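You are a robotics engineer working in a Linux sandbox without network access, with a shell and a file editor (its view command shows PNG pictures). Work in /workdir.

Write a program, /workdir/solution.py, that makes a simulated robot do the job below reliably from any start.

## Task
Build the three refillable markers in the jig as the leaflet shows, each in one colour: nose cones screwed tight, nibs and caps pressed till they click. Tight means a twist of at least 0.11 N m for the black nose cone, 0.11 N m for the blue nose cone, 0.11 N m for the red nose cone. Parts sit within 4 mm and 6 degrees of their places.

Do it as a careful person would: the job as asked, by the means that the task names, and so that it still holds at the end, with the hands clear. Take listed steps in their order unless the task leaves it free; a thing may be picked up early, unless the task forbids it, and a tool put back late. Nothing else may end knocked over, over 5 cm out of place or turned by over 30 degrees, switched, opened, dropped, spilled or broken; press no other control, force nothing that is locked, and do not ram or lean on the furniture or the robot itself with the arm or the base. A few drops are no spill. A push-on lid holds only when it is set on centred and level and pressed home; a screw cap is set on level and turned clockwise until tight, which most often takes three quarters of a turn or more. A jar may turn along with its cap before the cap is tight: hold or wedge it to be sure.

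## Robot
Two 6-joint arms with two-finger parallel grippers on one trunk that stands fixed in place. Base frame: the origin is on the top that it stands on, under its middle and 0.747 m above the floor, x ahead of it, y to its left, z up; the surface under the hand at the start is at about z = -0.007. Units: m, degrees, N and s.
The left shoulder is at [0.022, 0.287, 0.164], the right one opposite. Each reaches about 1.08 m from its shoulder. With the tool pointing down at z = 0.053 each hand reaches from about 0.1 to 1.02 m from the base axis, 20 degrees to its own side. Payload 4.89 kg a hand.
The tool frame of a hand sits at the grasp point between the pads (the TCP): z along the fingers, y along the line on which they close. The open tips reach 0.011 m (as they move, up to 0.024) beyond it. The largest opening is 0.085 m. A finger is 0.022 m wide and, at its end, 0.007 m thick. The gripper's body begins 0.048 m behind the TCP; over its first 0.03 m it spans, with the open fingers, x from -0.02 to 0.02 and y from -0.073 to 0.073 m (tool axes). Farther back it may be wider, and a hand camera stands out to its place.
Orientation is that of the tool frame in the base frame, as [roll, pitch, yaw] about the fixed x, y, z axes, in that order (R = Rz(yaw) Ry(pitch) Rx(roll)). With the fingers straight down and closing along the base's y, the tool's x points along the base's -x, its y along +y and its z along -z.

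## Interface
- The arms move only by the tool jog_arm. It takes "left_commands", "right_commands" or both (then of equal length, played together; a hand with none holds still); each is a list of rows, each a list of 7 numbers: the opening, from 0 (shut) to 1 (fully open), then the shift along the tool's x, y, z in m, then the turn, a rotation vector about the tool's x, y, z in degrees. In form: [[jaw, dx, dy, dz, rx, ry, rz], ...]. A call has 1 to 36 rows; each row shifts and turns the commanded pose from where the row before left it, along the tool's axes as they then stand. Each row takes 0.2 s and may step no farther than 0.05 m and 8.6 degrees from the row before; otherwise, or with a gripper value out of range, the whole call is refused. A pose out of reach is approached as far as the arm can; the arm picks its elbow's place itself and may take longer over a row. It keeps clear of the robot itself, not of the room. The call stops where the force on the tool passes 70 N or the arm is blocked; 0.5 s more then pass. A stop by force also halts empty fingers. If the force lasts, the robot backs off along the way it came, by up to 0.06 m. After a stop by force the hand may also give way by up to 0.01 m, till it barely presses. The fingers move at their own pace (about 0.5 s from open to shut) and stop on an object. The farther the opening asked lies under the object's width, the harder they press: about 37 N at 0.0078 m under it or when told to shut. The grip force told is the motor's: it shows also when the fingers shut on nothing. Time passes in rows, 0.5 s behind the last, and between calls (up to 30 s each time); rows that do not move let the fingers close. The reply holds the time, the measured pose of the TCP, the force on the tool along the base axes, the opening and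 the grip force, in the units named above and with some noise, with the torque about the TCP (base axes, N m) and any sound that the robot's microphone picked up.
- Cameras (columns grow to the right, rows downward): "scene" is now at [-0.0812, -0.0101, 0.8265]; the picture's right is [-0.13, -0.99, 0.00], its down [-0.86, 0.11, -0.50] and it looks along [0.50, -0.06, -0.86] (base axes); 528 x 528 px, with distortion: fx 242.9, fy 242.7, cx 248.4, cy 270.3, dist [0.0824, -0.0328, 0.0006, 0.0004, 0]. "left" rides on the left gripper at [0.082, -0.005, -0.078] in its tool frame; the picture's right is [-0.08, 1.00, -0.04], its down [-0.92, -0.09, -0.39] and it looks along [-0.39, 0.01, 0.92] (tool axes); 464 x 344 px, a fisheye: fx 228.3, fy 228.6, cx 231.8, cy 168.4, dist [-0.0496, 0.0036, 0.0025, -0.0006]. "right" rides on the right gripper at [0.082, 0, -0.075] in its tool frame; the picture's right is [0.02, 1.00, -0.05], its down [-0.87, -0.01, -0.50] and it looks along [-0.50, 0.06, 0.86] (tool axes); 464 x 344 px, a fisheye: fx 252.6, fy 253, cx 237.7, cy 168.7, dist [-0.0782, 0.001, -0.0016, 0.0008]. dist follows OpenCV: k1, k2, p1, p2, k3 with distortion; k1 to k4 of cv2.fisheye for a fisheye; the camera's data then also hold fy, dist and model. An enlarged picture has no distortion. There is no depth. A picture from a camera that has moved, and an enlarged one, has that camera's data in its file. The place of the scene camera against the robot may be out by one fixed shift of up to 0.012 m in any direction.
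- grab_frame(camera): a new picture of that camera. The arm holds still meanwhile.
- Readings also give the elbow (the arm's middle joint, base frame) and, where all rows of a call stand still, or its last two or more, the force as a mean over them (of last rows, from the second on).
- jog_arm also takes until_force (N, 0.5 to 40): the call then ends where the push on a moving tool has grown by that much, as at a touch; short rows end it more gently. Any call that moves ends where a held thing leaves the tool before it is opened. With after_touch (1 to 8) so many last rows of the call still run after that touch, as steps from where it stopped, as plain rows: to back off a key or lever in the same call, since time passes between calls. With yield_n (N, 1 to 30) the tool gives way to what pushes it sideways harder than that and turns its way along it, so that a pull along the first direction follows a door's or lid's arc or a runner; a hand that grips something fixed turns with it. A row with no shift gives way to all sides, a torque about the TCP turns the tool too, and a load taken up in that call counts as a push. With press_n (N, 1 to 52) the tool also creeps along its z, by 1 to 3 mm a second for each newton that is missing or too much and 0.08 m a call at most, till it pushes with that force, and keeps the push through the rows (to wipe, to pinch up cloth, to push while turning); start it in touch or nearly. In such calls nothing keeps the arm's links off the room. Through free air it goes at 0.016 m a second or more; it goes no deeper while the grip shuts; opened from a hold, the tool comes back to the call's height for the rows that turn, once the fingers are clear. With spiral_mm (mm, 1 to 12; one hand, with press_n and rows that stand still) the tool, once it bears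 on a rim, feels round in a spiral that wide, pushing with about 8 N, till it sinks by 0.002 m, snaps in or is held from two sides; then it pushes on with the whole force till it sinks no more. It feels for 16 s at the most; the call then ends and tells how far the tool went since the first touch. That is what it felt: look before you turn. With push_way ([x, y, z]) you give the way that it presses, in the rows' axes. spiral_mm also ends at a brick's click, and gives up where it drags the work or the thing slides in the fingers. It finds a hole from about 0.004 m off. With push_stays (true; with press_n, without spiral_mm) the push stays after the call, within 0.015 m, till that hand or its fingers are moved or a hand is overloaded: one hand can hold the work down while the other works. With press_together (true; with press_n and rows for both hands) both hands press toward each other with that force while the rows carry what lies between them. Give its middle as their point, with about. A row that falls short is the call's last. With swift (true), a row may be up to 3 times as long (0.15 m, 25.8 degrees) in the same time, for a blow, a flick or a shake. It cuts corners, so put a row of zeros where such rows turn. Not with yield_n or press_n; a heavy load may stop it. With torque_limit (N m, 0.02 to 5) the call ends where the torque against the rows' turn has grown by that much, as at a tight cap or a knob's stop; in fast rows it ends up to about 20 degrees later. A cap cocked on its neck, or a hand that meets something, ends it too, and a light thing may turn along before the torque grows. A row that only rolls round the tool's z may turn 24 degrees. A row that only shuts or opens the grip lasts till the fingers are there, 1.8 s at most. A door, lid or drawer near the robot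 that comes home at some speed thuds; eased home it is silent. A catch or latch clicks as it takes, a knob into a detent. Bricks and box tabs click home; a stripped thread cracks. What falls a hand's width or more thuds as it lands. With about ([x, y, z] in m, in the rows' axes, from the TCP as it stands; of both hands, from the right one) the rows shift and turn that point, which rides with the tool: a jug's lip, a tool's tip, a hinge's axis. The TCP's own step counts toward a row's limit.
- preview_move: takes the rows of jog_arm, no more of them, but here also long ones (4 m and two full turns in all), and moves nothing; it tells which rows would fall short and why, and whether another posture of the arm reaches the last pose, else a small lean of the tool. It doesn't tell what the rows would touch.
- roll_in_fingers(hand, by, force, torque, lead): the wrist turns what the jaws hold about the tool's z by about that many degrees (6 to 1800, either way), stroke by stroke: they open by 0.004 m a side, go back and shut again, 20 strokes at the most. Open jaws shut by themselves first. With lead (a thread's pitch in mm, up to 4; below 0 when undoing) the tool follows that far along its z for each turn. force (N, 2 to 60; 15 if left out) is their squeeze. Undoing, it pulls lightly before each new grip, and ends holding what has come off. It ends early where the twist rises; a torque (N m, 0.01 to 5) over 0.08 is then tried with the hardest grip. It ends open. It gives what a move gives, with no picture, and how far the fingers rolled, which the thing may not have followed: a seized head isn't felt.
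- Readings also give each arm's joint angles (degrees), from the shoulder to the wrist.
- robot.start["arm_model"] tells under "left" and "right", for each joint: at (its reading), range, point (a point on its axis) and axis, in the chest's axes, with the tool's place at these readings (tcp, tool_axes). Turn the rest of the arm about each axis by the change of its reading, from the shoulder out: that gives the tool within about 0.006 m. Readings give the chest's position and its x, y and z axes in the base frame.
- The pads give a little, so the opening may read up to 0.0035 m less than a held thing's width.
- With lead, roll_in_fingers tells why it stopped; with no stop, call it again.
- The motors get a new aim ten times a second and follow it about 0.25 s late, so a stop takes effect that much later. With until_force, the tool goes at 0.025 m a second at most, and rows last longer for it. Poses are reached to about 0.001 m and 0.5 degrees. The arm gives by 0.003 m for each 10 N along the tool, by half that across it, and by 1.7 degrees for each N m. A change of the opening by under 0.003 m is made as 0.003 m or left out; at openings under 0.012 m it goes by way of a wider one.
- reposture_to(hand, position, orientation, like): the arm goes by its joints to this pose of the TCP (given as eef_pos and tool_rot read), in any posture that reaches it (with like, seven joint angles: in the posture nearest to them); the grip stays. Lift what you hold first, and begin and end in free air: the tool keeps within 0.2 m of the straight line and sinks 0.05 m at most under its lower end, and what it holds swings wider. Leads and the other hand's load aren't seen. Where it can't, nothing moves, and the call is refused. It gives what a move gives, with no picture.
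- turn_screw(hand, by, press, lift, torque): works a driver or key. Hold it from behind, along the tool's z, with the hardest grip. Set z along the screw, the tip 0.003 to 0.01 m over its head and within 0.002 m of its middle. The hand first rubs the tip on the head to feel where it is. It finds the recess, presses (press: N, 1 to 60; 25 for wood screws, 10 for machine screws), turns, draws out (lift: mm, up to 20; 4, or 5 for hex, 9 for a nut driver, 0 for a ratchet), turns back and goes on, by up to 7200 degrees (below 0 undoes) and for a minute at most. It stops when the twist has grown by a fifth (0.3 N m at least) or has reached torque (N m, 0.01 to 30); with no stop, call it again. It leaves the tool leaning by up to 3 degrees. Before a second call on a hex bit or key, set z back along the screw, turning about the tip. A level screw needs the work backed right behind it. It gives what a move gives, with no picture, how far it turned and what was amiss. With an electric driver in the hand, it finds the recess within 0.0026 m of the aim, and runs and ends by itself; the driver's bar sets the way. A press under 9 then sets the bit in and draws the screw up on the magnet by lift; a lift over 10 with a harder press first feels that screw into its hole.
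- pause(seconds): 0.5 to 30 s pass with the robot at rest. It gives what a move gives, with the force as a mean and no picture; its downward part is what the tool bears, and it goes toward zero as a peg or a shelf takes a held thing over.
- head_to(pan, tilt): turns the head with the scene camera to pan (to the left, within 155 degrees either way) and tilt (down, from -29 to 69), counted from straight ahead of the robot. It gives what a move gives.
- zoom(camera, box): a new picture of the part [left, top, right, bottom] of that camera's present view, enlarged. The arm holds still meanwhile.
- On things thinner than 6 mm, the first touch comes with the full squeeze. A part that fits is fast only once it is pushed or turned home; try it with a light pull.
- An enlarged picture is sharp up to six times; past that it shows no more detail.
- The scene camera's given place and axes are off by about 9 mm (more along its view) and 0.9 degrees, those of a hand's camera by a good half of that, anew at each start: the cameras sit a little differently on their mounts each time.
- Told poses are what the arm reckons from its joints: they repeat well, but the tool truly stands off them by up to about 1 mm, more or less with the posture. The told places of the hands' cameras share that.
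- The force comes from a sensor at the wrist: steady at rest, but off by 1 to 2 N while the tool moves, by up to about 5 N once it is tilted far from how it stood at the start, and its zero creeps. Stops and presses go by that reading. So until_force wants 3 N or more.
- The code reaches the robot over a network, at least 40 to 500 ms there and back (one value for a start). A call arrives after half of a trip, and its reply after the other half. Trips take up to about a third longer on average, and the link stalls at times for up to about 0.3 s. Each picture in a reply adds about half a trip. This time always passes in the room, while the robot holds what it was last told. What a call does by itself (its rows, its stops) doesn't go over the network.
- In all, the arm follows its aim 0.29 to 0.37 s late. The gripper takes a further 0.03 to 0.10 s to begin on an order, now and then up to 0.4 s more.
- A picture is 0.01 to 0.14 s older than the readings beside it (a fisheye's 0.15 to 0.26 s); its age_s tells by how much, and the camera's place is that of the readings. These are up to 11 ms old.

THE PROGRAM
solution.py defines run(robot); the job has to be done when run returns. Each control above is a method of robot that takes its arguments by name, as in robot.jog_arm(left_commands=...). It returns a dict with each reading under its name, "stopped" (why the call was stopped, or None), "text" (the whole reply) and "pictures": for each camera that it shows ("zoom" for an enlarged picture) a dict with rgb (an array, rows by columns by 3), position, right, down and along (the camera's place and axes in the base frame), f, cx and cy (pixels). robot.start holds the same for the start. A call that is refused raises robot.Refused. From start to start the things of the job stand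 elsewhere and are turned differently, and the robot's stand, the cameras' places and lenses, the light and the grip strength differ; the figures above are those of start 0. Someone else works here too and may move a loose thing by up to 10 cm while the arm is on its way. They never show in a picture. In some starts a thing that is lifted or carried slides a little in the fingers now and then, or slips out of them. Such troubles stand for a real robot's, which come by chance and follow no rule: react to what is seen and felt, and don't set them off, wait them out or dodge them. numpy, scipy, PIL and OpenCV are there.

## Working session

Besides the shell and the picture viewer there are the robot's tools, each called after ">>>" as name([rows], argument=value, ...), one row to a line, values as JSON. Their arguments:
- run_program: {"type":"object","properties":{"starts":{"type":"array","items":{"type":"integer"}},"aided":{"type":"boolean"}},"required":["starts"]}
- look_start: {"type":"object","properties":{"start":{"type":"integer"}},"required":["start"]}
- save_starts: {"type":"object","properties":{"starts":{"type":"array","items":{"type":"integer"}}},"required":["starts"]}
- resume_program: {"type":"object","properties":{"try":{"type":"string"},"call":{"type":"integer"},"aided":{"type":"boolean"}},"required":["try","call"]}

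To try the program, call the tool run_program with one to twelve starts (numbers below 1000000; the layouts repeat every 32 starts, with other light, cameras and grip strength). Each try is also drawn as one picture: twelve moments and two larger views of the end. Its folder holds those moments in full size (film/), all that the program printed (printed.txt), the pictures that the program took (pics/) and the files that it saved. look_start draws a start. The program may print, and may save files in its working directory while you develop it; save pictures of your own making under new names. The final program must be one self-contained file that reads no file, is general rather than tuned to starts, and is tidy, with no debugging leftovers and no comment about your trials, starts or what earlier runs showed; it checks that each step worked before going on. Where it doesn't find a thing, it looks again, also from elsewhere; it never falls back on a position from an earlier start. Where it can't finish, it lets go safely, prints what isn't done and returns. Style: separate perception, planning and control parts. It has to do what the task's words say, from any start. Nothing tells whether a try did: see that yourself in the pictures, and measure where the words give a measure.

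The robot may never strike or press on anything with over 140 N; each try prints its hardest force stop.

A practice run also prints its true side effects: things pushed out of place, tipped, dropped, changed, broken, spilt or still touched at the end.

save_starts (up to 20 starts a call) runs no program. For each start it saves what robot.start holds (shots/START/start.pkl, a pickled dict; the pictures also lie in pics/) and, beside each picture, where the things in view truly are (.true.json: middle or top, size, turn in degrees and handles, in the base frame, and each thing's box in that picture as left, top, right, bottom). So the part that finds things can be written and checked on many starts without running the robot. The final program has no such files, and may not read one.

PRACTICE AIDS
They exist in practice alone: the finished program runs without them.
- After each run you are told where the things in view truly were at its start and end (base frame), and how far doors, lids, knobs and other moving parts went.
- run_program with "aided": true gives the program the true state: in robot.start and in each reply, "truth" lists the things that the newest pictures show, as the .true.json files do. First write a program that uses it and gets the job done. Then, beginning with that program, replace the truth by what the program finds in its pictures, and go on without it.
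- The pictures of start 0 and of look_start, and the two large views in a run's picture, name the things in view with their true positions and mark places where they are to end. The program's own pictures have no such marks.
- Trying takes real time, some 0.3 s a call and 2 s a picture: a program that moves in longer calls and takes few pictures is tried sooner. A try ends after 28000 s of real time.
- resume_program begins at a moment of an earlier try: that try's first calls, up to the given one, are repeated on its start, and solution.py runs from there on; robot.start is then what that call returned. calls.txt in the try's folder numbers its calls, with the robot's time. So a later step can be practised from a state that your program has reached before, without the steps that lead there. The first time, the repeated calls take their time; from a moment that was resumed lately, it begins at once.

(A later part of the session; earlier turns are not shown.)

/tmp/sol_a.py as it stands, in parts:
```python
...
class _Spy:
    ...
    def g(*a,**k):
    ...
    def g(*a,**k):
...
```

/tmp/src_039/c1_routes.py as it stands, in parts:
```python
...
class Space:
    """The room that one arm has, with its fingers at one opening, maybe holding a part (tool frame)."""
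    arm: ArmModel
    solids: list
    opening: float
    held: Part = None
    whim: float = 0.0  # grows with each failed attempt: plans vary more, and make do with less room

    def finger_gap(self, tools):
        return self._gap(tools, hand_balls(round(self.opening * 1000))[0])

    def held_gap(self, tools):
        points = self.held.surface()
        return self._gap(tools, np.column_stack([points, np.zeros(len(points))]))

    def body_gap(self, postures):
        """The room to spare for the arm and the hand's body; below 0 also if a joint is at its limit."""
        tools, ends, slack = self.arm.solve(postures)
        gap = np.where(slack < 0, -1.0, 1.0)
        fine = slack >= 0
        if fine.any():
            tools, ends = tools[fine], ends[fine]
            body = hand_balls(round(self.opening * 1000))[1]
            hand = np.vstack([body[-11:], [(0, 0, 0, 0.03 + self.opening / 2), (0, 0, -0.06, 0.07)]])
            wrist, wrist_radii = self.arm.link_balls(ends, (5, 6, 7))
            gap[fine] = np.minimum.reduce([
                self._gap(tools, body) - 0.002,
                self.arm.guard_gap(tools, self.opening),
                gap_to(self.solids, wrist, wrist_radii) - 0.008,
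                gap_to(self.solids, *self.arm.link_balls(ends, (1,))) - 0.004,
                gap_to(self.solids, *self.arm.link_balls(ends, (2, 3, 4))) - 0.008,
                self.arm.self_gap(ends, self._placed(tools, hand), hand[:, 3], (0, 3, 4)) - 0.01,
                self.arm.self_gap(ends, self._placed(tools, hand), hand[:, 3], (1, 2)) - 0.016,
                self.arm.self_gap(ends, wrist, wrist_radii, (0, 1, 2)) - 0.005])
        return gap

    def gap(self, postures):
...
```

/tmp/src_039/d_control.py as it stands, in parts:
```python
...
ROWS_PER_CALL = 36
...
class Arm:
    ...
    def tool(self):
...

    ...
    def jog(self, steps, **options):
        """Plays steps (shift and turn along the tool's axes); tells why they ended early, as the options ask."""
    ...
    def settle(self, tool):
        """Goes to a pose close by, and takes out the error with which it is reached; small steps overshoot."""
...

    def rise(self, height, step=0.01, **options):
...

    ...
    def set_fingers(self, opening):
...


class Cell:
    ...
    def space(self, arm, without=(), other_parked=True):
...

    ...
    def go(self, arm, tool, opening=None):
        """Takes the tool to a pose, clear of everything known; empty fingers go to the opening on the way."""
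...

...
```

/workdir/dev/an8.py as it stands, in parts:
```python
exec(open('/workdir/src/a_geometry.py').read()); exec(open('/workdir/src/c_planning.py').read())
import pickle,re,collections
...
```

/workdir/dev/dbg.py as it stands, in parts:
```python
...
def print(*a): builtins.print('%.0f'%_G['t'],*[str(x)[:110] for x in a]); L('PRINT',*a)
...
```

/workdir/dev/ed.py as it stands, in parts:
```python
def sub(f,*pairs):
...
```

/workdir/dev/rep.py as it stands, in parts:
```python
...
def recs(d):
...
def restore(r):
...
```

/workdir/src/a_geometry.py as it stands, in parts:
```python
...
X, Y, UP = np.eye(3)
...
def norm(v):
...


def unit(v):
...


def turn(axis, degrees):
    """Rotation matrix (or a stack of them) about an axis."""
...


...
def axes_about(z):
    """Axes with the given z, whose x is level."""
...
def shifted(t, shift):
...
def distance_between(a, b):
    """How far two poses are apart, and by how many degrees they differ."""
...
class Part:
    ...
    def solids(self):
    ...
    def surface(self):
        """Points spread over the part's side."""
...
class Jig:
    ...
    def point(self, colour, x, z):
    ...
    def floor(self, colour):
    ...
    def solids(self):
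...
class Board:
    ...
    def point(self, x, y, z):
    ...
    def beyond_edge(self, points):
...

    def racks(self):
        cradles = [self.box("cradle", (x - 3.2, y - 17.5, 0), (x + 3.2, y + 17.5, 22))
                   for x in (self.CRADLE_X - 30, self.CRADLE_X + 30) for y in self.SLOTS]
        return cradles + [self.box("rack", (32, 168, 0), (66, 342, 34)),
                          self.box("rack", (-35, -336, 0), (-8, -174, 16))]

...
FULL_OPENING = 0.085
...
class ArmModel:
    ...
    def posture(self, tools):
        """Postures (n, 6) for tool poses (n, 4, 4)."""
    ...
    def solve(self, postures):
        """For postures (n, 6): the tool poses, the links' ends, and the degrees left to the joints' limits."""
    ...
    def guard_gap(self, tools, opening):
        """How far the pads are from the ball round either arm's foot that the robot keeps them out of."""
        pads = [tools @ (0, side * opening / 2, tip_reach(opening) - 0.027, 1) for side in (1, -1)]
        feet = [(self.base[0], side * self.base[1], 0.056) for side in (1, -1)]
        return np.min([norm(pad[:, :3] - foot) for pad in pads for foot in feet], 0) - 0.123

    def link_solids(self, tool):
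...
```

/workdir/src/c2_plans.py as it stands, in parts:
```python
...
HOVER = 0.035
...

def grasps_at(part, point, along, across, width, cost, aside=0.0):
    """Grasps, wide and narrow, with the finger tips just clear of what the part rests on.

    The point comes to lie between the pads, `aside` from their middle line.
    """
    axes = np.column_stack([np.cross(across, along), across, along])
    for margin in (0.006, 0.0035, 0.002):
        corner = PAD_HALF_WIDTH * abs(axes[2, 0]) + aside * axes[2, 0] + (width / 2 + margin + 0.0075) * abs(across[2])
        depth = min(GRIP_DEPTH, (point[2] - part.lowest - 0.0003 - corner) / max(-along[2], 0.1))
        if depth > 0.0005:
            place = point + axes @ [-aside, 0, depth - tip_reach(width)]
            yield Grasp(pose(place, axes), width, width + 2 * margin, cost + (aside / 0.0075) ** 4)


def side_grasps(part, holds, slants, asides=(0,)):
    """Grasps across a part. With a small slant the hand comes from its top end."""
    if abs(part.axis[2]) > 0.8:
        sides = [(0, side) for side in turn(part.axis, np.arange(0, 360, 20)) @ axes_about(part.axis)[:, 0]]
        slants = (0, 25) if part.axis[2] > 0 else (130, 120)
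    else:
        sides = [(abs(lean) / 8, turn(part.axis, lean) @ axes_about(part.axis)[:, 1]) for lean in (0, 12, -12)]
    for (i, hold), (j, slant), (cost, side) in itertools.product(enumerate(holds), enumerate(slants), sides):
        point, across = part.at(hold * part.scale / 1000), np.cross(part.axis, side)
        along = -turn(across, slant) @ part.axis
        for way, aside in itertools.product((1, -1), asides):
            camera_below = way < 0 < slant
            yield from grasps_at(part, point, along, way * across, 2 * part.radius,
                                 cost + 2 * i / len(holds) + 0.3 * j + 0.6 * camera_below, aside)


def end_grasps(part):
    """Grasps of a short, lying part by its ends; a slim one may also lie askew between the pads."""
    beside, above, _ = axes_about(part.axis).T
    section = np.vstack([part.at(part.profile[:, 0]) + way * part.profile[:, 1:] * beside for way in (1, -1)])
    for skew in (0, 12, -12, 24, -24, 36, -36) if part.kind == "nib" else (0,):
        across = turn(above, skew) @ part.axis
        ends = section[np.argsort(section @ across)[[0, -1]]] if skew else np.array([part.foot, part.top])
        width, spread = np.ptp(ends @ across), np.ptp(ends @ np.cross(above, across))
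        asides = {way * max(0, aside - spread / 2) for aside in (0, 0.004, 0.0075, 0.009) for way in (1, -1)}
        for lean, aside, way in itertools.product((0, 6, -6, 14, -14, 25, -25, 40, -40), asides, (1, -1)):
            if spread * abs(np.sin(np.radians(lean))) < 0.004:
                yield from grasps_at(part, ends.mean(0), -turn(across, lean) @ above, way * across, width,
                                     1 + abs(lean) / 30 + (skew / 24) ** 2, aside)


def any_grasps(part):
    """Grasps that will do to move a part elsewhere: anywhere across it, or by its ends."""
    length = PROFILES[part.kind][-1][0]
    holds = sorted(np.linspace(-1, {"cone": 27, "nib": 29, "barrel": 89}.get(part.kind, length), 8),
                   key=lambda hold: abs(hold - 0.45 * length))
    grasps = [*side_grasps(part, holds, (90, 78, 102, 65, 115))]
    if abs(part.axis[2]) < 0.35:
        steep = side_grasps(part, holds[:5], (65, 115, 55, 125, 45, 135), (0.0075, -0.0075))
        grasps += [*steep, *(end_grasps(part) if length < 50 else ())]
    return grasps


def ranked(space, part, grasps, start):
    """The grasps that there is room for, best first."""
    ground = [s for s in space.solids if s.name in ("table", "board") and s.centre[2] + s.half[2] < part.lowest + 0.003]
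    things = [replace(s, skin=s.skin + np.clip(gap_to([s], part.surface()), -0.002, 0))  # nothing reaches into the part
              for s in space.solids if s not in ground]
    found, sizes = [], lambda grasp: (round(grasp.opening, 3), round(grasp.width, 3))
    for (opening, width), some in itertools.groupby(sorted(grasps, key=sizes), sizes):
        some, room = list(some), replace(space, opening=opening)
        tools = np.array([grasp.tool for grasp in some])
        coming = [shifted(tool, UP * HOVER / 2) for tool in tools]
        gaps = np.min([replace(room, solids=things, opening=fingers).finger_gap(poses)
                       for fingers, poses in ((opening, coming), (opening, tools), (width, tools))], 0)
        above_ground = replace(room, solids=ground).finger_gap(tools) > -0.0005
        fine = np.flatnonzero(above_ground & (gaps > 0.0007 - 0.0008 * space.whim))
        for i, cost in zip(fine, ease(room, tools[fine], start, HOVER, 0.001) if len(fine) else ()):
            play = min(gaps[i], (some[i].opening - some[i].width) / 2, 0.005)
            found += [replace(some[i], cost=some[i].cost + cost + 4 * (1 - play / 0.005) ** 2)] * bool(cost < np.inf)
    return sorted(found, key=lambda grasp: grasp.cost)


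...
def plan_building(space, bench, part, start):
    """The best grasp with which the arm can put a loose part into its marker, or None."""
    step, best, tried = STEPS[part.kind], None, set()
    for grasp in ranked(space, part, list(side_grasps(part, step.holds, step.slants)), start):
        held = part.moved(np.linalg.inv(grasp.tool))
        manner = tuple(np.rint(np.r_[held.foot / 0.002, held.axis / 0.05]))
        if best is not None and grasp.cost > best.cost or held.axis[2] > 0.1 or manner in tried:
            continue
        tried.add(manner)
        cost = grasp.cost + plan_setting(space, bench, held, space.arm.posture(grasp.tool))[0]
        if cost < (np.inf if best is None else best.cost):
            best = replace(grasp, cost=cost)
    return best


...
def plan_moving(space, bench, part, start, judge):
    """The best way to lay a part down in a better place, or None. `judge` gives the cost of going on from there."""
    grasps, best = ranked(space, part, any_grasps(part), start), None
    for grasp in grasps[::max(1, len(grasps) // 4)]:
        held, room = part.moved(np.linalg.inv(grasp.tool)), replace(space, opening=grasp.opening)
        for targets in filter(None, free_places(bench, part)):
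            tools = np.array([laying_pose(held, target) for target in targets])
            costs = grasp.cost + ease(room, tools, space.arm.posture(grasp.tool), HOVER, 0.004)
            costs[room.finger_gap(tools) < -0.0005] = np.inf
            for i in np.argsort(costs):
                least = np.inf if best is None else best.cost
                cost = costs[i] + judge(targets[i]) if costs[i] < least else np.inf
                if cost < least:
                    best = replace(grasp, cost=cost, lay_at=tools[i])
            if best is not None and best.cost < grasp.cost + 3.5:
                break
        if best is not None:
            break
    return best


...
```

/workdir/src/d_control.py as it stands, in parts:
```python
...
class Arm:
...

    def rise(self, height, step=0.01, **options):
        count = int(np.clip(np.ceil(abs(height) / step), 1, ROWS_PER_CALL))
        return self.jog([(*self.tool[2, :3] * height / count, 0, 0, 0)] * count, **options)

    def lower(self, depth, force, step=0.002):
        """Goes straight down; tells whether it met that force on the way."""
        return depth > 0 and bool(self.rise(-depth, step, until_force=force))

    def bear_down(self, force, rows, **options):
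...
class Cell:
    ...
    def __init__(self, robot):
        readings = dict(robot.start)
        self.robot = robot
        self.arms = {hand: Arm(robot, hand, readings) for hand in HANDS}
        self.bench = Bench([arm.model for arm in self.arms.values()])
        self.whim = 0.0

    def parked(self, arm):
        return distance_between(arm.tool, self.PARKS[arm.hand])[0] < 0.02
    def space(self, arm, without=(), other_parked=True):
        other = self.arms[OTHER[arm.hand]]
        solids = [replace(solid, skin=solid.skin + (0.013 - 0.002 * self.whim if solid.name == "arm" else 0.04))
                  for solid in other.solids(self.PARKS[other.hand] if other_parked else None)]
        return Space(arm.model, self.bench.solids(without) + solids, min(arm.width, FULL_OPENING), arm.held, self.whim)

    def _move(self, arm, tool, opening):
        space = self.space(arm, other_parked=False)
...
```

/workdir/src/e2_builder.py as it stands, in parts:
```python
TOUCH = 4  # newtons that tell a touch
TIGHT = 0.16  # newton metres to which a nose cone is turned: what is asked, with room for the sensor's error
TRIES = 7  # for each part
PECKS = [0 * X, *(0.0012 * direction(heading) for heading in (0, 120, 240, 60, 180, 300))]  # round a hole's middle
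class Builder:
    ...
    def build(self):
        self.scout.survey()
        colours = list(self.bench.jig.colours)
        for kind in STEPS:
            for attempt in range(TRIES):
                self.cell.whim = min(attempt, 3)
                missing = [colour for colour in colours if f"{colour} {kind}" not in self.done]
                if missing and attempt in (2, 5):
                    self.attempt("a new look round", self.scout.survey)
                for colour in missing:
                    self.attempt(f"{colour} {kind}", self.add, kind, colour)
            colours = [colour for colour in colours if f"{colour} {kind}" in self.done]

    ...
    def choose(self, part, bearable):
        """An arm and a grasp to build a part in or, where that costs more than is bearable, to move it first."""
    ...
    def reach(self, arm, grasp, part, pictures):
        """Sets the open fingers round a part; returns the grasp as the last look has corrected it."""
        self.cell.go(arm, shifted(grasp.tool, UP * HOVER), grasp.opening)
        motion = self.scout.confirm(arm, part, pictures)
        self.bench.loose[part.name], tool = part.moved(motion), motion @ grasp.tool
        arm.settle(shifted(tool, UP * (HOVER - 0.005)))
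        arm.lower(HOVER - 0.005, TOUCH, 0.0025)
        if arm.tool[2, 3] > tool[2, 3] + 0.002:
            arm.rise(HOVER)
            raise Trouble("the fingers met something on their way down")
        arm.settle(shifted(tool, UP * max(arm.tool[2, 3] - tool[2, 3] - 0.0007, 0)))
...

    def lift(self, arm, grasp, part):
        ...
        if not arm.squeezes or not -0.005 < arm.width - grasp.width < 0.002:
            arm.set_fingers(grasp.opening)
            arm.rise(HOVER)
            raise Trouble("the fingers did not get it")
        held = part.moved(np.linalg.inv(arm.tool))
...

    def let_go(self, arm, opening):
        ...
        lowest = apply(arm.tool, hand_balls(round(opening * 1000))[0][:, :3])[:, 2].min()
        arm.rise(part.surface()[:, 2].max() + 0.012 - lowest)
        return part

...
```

```bash
cd /workdir && python3 - <<'EOF'
exec(open('dev/ed.py').read())
sub('src/a_geometry.py',
'''        return np.min([norm(pad[:, :3] - foot) for pad in pads for foot in feet], 0) - 0.123
''','''        return np.min([norm(pad[:, :3] - foot) for pad in pads for foot in feet], 0) - 0.131
''',
'''    def racks(self):
''','''    def floor_under(self, part):
        """How low the fingers may go beside a part: below it only if a cradle holds it up."""
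        top = self.frame[2, 3]
        return top if self.beyond_edge(part.centre) < 0 and part.lowest > top + 0.004 else part.lowest

    def racks(self):
''')
sub('src/c1_routes.py',
'''plans vary more, and make do with less room
''','''plans vary more, and make do with less room
    failed: tuple = ()  # the tool poses of grasps that did not work
''',
'self.arm.guard_gap(tools, self.opening),','self.arm.guard_gap(tools, self.opening) + 0.003 * self.whim,')
sub('src/c2_plans.py',
'''def grasps_at(part, point, along, across, width, cost, aside=0.0):
    """Grasps, wide and narrow, with the finger tips just clear of what the part rests on.
''','''def way_up(tool):
    """The steepest way along the pads: open fingers come and go by it without touching what is between them."""
    return unit(UP - tool[:3, 1] * tool[2, 1])


def hovering(tool, height):
    return shifted(tool, way_up(tool) * height)


def grasps_at(floor, point, along, across, width, cost, aside=0.0):
    """Grasps, wide and narrow, with the finger tips clear of the floor.
''',
'(point[2] - part.lowest - 0.0003 - corner)','(point[2] - floor - 0.0003 - corner)',
'def side_grasps(part, holds, slants, asides=(0,)):','def side_grasps(part, floor, holds, slants, asides=(0,)):',
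'''        sides = [(abs(lean) / 8, turn(part.axis, lean) @ axes_about(part.axis)[:, 1]) for lean in (0, 12, -12)]
''','''        sides = [(np.sqrt(abs(lean) / 6), turn(part.axis, lean) @ axes_about(part.axis)[:, 1])
                 for lean in (0, 12, -12, 22, -22, 32, -32)]
''',
'yield from grasps_at(part, point,','yield from grasps_at(floor, point,',
'def end_grasps(part):','def end_grasps(part, floor):',
'yield from grasps_at(part, ends.mean(0),','yield from grasps_at(floor, ends.mean(0),',
'def any_grasps(part):','def any_grasps(part, floor):',
'side_grasps(part, holds, (90,','side_grasps(part, floor, holds, (90,',
'side_grasps(part, holds[:5],','side_grasps(part, floor, holds[:5],',
'end_grasps(part) if','end_grasps(part, floor) if',
'coming = [shifted(tool, UP * HOVER / 2) for tool in tools]','coming = [hovering(tool, HOVER / 2) for tool in tools]',
'''            found += [replace(some[i], cost=some[i].cost + cost + 4 * (1 - play / 0.005) ** 2)] * bool(cost < np.inf)
''','''            cost += 4 * (1 - play / 0.005) ** 2 + 2 * sum(likeness(tools[i], tool) for tool in space.failed)
            found += [replace(some[i], cost=some[i].cost + cost)] * bool(cost < np.inf)
''',
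'''def ranked(space, part, grasps, start):
''','''def likeness(a, b):
    """From 1 for the same tool pose down to 0 for quite another."""
    shift, degrees = distance_between(a, b)
    return max(0, 1 - shift / 0.02 - degrees / 30)


def ranked(space, part, grasps, start):
''',
'''    for grasp in ranked(space, part, list(side_grasps(part, step.holds, step.slants)), start):
''','''    grasps = side_grasps(part, bench.board.floor_under(part), step.holds, step.slants)
    for grasp in ranked(space, part, grasps, start):
''',
'ranked(space, part, any_grasps(part), start), None','ranked(space, part, any_grasps(part, bench.board.floor_under(part)), start), None')
sub('src/d_control.py',
'''    def rise(self, height, step=0.01, **options):
        count = int(np.clip(np.ceil(abs(height) / step), 1, ROWS_PER_CALL))
        return self.jog([(*self.tool[2, :3] * height / count, 0, 0, 0)] * count, **options)

    def lower(self, depth, force, step=0.002):
        """Goes straight down; tells whether it met that force on the way."""
        return depth > 0 and bool(self.rise(-depth, step, until_force=force))
''','''    def rise(self, height, step=0.01, up=UP, **options):
        count = int(np.clip(np.ceil(abs(height) / step), 1, ROWS_PER_CALL))
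        return self.jog([(*up @ self.tool[:3, :3] * height / count, 0, 0, 0)] * count, **options)

    def lower(self, depth, force, step=0.002, up=UP):
        """Goes down in a straight line; tells whether it met that force on the way."""
        return depth > 0 and bool(self.rise(-depth, step, up, until_force=force))

    def withdraw(self, height):
        """Takes the open fingers up past what is between them."""
        up = way_up(self.tool)
        self.rise(height / max(up[2], 0.7), up=up)
''',
'''        self.whim = 0.0

''','''        self.whim, self.failed = 0.0, ()  # as in Space

''',
'''        return Space(arm.model, self.bench.solids(without) + solids, min(arm.width, FULL_OPENING), arm.held, self.whim)
''','''        return Space(arm.model, self.bench.solids(without) + solids, min(arm.width, FULL_OPENING), arm.held,
                     self.whim, self.failed)
''')
sub('src/e2_builder.py',
'TRIES = 7 ','TRIES = 9 ',
'attempt in (2, 5)','attempt in (2, 6)',
'self.cell.go(arm, shifted(grasp.tool, UP * HOVER), grasp.opening)','self.cell.go(arm, hovering(grasp.tool, HOVER), grasp.opening)',
'''        arm.settle(shifted(tool, UP * (HOVER - 0.005)))
        arm.lower(HOVER - 0.005, TOUCH, 0.0025)
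        if arm.tool[2, 3] > tool[2, 3] + 0.002:
            arm.rise(HOVER)
''','''        arm.settle(hovering(tool, HOVER - 0.005))
        arm.lower(HOVER - 0.005, TOUCH, 0.0025, way_up(tool))
        if arm.tool[2, 3] > tool[2, 3] + 0.002:
            self.cell.failed += (tool,)
            arm.withdraw(HOVER)
''',
'''            arm.set_fingers(grasp.opening)
            arm.rise(HOVER)
''','''            self.cell.failed += (grasp.tool,)
            arm.set_fingers(grasp.opening)
            arm.withdraw(HOVER)
''',
'arm.rise(part.surface()[:, 2].max() + 0.012 - lowest)','arm.withdraw(part.surface()[:, 2].max() + 0.012 - lowest)')
EOF
grep -n "likeness\|def way_up\|def hovering" src/*.py; cat /tmp/t51.py; sed -i 's/for whim in (0,2):/for whim in (0,1,2,3):/; s/(0,0.008,-.01))/(0,0.008,-.01),(-.01,.02,0),(0,0,.01))/' /tmp/t47.py;  OMP_NUM_THREADS=1 timeout 550 python3 /tmp/t47.py
```

```text
src/c2_plans.py:58:def way_up(tool):
src/c2_plans.py:63:def hovering(tool, height):
src/c2_plans.py:125:def likeness(a, b):
src/c2_plans.py:147:            cost += 4 * (1 - play / 0.005) ** 2 + 2 * sum(likeness(tools[i], tool) for tool in space.failed)
exec(open('/workdir/dev/rep.py').read())
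R={r['n']:r for r in recs('/workdir/runs/040_start79') if 'n' in r}
for n in (101,116):
  b=restore(R[n]); part=b.bench.loose['black nib']; print(part.centre,b.bench.board.beyond_edge(part.centre),[(s.name,s.skin,round(float(gap_to([s],part.surface())),4)) for s in b.bench.leaflet])
  for h,arm in b.cell.arms.items():
    space=b.cell.space(arm,[part.name]); G=any_grasps(part); out=[]
    ground=[s for s in space.solids if s.name=='table']; things=[replace(s, skin=s.skin + np.clip(gap_to([s], part.surface()), -0.002, 0)) for s in space.solids if s not in ground]
    P=arm.model.posture(np.array([g.tool for g in G])); sl=arm.model.solve(P)[2]
    for g,p,s in zip(G,P,sl):
        if s<0: continue
        fg=min(replace(space,solids=things,opening=o).finger_gap([g.tool])[0] for o in(g.opening,g.width))
        if fg>-0.003: out.append((round(fg,4),round(replace(space,opening=g.opening).body_gap([p])[0],4),round(s,1),round(g.width,4),round(g.cost,1),p.round(3).tolist()))
    out.sort(key=lambda o:-min(o[0]*4,o[1]))
    for o in out[:18:3]: print(h,*o)
(0, 0, 0) 0 left (np.float64(4.6), np.float64(0.037467212562831885), array([[ 0.133,  0.284,  0.042, 25.852, 19.549, 55.44 ]]), array([0.1372, 0.0581, 0.038 ])) 7.2
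   route True
(0, 0.005, 0) 0 left (np.float64(4.9), np.float64(0.037467212562831885), array([[ 0.133,  0.289,  0.042, 25.563, 19.936, 54.587]]), array([0.1372, 0.0631, 0.038 ])) 6.9
   route True
(-0.005, 0.01, 0) 0 left (np.float64(5.7), np.float64(0.03246721256283189), array([[ 0.128,  0.294,  0.042, 25.52 , 19.993, 54.46 ]]), array([0.1322, 0.0681, 0.038 ])) 6.8
   route True
(0, 0, -0.01) 0 left (np.float64(4.8), np.float64(0.037467212562831885), array([[ 0.133,  0.284,  0.032, 25.852, 19.549, 55.44 ]]), array([0.1372, 0.0579, 0.028 ])) 7.2
   route True
(0, 0.008, -0.01) 0 left (np.float64(5.2), np.float64(0.037467212562831885), array([[ 0.133,  0.292,  0.032, 25.382, 20.173, 54.057]]), array([0.1372, 0.0661, 0.028 ])) 7.6
   route True
(-0.01, 0.02, 0) 0 left (np.float64(7.1), np.float64(0.037467212562831885), array([[ 0.173,  0.312,  0.042, 21.82 , 24.007, 44.609]]), array([0.1516, 0.0352, 0.038 ])) 5.5
   route True
(0, 0, 0.01) 0 left (np.float64(4.5), np.float64(0.037467212562831885), array([[ 0.133,  0.284,  0.052, 25.852, 19.549, 55.44 ]]), array([0.1372, 0.0581, 0.048 ])) 8.5
   route True
```

```bash
cd /workdir && python3 - <<'EOF'
exec(open('dev/ed.py').read())
sub('src/a_geometry.py',
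'''        return top if self.beyond_edge(part.centre) < 0 and part.lowest > top + 0.004 else part.lowest
''','''        return top if part.kind == "barrel" and part.lowest > top + 0.004 else part.lowest
''')
sub('src/c2_plans.py','        if depth > 0.0005:\n','        if depth > 0.0005 + 0.004 * abs(across[2]):\n')
EOF
cat > /tmp/t62.py <<'EOF'
exec(open('/workdir/dev/rep.py').read())
R={r['n']:r for r in recs('/workdir/runs/040_start79') if 'n' in r}
for n in (101,116):
  for whim in (0,1,2,3):
    b=restore(R[n]); b.cell.whim=whim; part=b.bench.loose['black nib']; t=time.time(); arm,g=b.choose(part,3.5)
    print(n,whim,arm and arm.hand,g and (round(g.cost,1),round(g.width,4),round(g.opening,4),arm.model.posture(g.tool).round(3),g.tool[:3,2].round(2)),round(time.time()-t,1))
    if g:
        sp=replace(b.cell.space(arm,[part.name]),opening=g.opening); P=arm.model.posture(g.tool)
        print('   body',sp.body_gap(P),'slack',arm.model.solve(P)[2],'up',sp.gap(P+[0,0,HOVER,0,0,0]))
        for h in (0,0.005,0.01,HOVER/2,HOVER):
            print('   ',h,[(s.name,round(float(x),4)) for s in sp.solids for x in replace(sp,solids=[s]).finger_gap([hovering(g.tool,h)]) if x<0.004])
EOF
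OMP_NUM_THREADS=1 timeout 550 python3 /tmp/t62.py; OMP_NUM_THREADS=1 timeout 200 python3 /tmp/t51.py
```

```text
101 0 None None 1.0
101 1 None None 0.9
101 2 left (np.float64(9.3), np.float64(0.033), np.float64(0.04), array([[   0.449,    0.036,    0.016,  -19.297,   16.196, -141.378]]), array([ 0.42,  0.03, -0.91])) 3.2
   body [0.0193] slack [27.6223] up [0.0176]
    0 [('leaflet', 0.0001), ('table', 0.001), ('board', 0.0004)]
    0.005 [('leaflet', 0.0026), ('board', 0.002)]
    0.01 []
    0.0175 []
    0.035 []
101 3 left (np.float64(9.3), np.float64(0.033), np.float64(0.04), array([[   0.449,    0.036,    0.016,  -19.297,   16.196, -141.378]]), array([ 0.42,  0.03, -0.91])) 8.7
   body [0.0193] slack [27.6223] up [0.0176]
    0 [('leaflet', 0.0001), ('table', 0.001), ('board', 0.0004)]
    0.005 [('leaflet', 0.0026), ('board', 0.002)]
    0.01 []
    0.0175 []
    0.035 []
116 0 None None 0.9
116 1 None None 0.9
116 2 left (np.float64(11.0), np.float64(0.033), np.float64(0.04), array([[   0.45 ,    0.036,    0.016,  -19.424,   16.038, -141.817]]), array([ 0.42,  0.02, -0.91])) 4.0
   body [0.0191] slack [27.1826] up [0.0174]
    0 [('leaflet', -0.0001), ('table', 0.0011), ('board', 0.0005)]
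    0.005 [('leaflet', 0.0024), ('board', 0.0019)]
    0.01 []
    0.0175 []
    0.035 []
116 3 left (np.float64(9.8), np.float64(0.033), np.float64(0.045), array([[   0.45 ,    0.036,    0.016,  -19.424,   16.038, -141.817]]), array([ 0.42,  0.02, -0.91])) 12.4
   body [0.0191] slack [27.1827] up [0.0178]
    0 [('leaflet', 0.0003), ('table', 0.0017), ('board', 0.0011)]
    0.005 [('leaflet', 0.0028), ('board', 0.0021)]
    0.01 []
    0.0175 []
    0.035 []
[ 0.4572  0.0361 -0.0049] 0.013705194833069728 [('leaflet', 0.002, 0.0007), ('leaflet', 0.002, 0.0033), ('leaflet', 0.002, 0.05)]Traceback (most recent call last):
  File "/tmp/t51.py", line 6, in <module>
    space=b.cell.space(arm,[part.name]); G=any_grasps(part); out=[]
                                           ~~~~~~~~~~^^^^^^
TypeError: any_grasps() missing 1 required positional argument: 'floor'
```

```bash
cd /workdir && cat src/*.py dev/dbg.py > solution.py && awk 'length>120' <(cat src/*.py) && OMP_NUM_THREADS=1 timeout 560 python3 dev/mock.py 4 2>&1 | tail -8; cat dev/stat.py | head -30
```

```text
954 red nib: the fingers cannot get at it
1042 blue nib: the fingers cannot get at it
1488 All three markers are built.
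on markers 15 t 1488
import sys,re,glob,numpy as np
S={}
for d in sorted(sum((glob.glob('/workdir/runs/%s_*'%p) for p in sys.argv[1:]),[])):
    L=open(d+'/log.txt').read().split('\n'); ctx=''; s=d.split('start')[1]
    for l in L:
        m=re.search(r'> (inspect|confirm|see_held|see_target|see_marker)',l)
        if m: ctx=m[1]
        m=re.search(r'#(\d+) +(locate|assess|fit_held|fit_outlines) \[?([-\d.e]+).*?<(\w+) (\w+) .*?ax\[(.*?)\] (err\[(.*?)\])?',l)
        if m: S.setdefault((ctx,m[2],m[5]),[]).append((float(m[3]),np.linalg.norm(np.array(m[8].split(),float)) if m[8] else 0,s+'#'+m[1]))
for k in sorted(S):
    v=sorted(x for x in S[k] if x[1]<8); bad=sorted((x for x in S[k] if x[1]>=8),reverse=True); e=sorted(v,key=lambda x:-x[1])
    if v: print(*k,len(v),'med %.2f low'%v[len(v)//2][0],*['%.2f(%s)'%(x[0],x[2]) for x in v[:2]],'| err med %.1f'%e[len(e)//2][1],*['%.1f(%s)'%(x[1],x[2]) for x in e[:2]],'| far',*['%.2f(%s)'%(x[0],x[2]) for x in bad[:2]])
```

```bash
cd /workdir && cat dev/mock.py | head -60; cat /tmp/src_039/*.py dev/dbg.py > solution.py && OMP_NUM_THREADS=1 timeout 560 python3 dev/mock.py 4 2>&1 | tail -8;  cat src/*.py dev/dbg.py > solution.py
```

```text
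# kinematic stand-in for the robot: only for finding coding errors
import sys,os,pickle,json,glob
S=int(sys.argv[1]); TR=float(sys.argv[2]) if len(sys.argv)>2 else 0
os.makedirs(f'/tmp/w{S}',exist_ok=True); os.chdir(f'/tmp/w{S}'); open('log.txt','w')
exec(compile(open('/workdir/solution.py').read(),'/workdir/solution.py','exec'))
rng=np.random.default_rng(S+int(sys.argv[3]) if len(sys.argv)>3 else S)
class Mock:
    class Refused(Exception): pass
    def __init__(s):
        s.start=pickle.load(open(f'/workdir/shots/{S}/start.pkl','rb')); W=pickle.load(open('/workdir/dev/worlds.pkl','rb'))[S]
        s.jig=Jig(**W['jig']); s.B=Board(s.jig.frame,s.jig.scale); s.P={p.name:p for p in (Part(*x) for x in W['parts'])}; s.LF=W['LF']
        s.T={h:pose(s.start[h+'_eef_pos'],Rotation.from_euler('xyz',s.start[h+'_tool_rot'],degrees=True).as_matrix()) for h in HANDS}
        s.M={h:np.linalg.inv(s.T[h])@frame_of(s.start['pictures'][h]) for h in HANDS}; s.w={h:0.085 for h in HANDS}; s.held={h:None for h in HANDS}; s.t=0; s.neck=None; s.home=set()
    def rd(s,stopped=None,heard=None):
        r=dict(stopped=stopped,time_s=round(s.t,1),text=stopped or '',pictures={})
        if heard: r['heard']=heard
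        for h in HANDS: r.update({h+'_eef_pos':s.T[h][:3,3].round(4).tolist(),h+'_tool_rot':Rotation.from_matrix(s.T[h][:3,:3]).as_euler('xyz',degrees=True).round(1).tolist(),h+'_ft_force':[0,0,0],h+'_ft_torque':[0,0,0],h+'_gripper_width':round(s.w[h],4),h+'_finger_force':37 if s.held[h] else 0,h+'_joint angles':[0]*7})
        return r
    def head_to(s,**k): return s.rd()
    def pause(s,**k): return s.rd()
    def grab_frame(s,camera): return dict(pictures=s.start['pictures'])
    def z(s,p,h): return s.jig.floor(p.colour)[2]+h*p.scale/1000
    def on(s,p): return norm((p.foot-s.jig.floor(p.colour))[:2])<0.003 and p.lean<8
    def ground(s,p,c):
        for _ in range(200):
            x=c+rng.normal(0,0.06,3); q=p.placed(np.r_[x[:2],s.B.levels_near(x)[0]+p.radius],direction(rng.uniform(0,360)))
            if abs(s.B.beyond_edge(x))>p.length/2+.01 and gap_to(s.B.racks()+s.jig.solids()+leaflet_solids(s.LF)+POST+solids_of(o for o in s.P.values() if o.name!=p.name),q.surface())>0.003: return q
        return q
    def jog_arm(s,**k):
        h='left' if 'left_commands' in k else 'right'; rows=k[h+'_commands']; assert 1<=len(rows)<=36; s.t+=0.9; json.dumps(k); F=k.get('until_force',0)+(k.get('press_n',0)>50)*52; assert k.get('until_force',0)<=40
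        for r in rows:
            assert 0<=r[0]<=1 and norm(np.array(r[1:4]))<=0.05 and norm(np.array(r[4:]))<=(24 if not any(r[1:6]) else 8.6),r
            s.t+=0.2; T=s.T[h]=s.T[h]@pose(r[1:4],turn_by(np.radians(r[4:]))); w=r[0]*0.085; tip=apply(T,(0,0,0.018)); H=s.held[h]
            if s.neck:
                if w>s.w[h]: s.neck=None
                else:
                    p=s.P[s.neck]; d=min(r[6]/360*0.002,p.foot[2]-s.z(p,90.2)); s.P[p.name]=p.moved(pose(-UP*d,np.eye(3))); s.T[h]=shifted(T,-UP*d)
                    if r[6]>0 and d<1e-6: return s.rd('the torque grew')
                    continue
            if H and w>s.w[h]:
                p=s.P[H.name]; s.held[h]=H=None
                if s.on(p): s.P[p.name]=replace(p,axis=UP,foot=np.r_[s.jig.floor(p.colour)[:2],s.z(p,0) if p.kind=='barrel' else p.foot[2]])
            if not H:
                was,s.w[h]=s.w[h],w
                for p in s.P.values():
                    if gap_to(p.solids(),tip[None])<0.002:
                        W=p.length if abs(p.axis@T[:3,1])>0.7 else 2*p.radius
                        if p.kind=='cone' and s.on(p) and tip[2]>p.at(0.027)[2]:
                            if w<0.02<was: s.neck=p.name; s.w[h]=0.02
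                        elif w<W<=was+1e-4: s.held[h]=p.moved(np.linalg.inv(T)); s.w[h]=W
                    if w<0.002 and s.on(p) and norm((tip-p.top)[:2])<0.008 and (F or k.get('press_n')):
                        d=p.top[2]-(T[2,3]-tip_reach(0))
                        if d>0:
                            m=min(d,p.foot[2]-s.z(p,STEPS[p.kind].seat)) if F>(30 if p.kind=='cap' else 10) else 0; s.P[p.name]=p.moved(pose(-UP*m,np.eye(3)))
                            if m<d: s.T[h]=shifted(T,UP*(d-m)); return s.rd('force changed','snap' if p.kind!='cartridge' and s.P[p.name].foot[2]<s.z(p,STEPS[p.kind].seat)+1e-5 else None)
                    if w>0.01 and not s.on(p) and p.kind not in('barrel','cartridge') and 0.04<norm(tip-p.centre)<0.2 and rng.random()<TR/10: builtins.print('MOVED',p.name); s.P[p.name]=s.ground(p,p.centre)
            else:
                p=s.P[H.name]=H.moved(T)
                if F and s.on(p):
                    d=s.z(p,dict(barrel=0,cartridge=93 if F<10 else 5.2,cone=97,nib=118,cap=119)[p.kind])-p.foot[2]
954 red nib: the fingers cannot get at it
1366 All three markers are built.
on markers 15 t 1366
```

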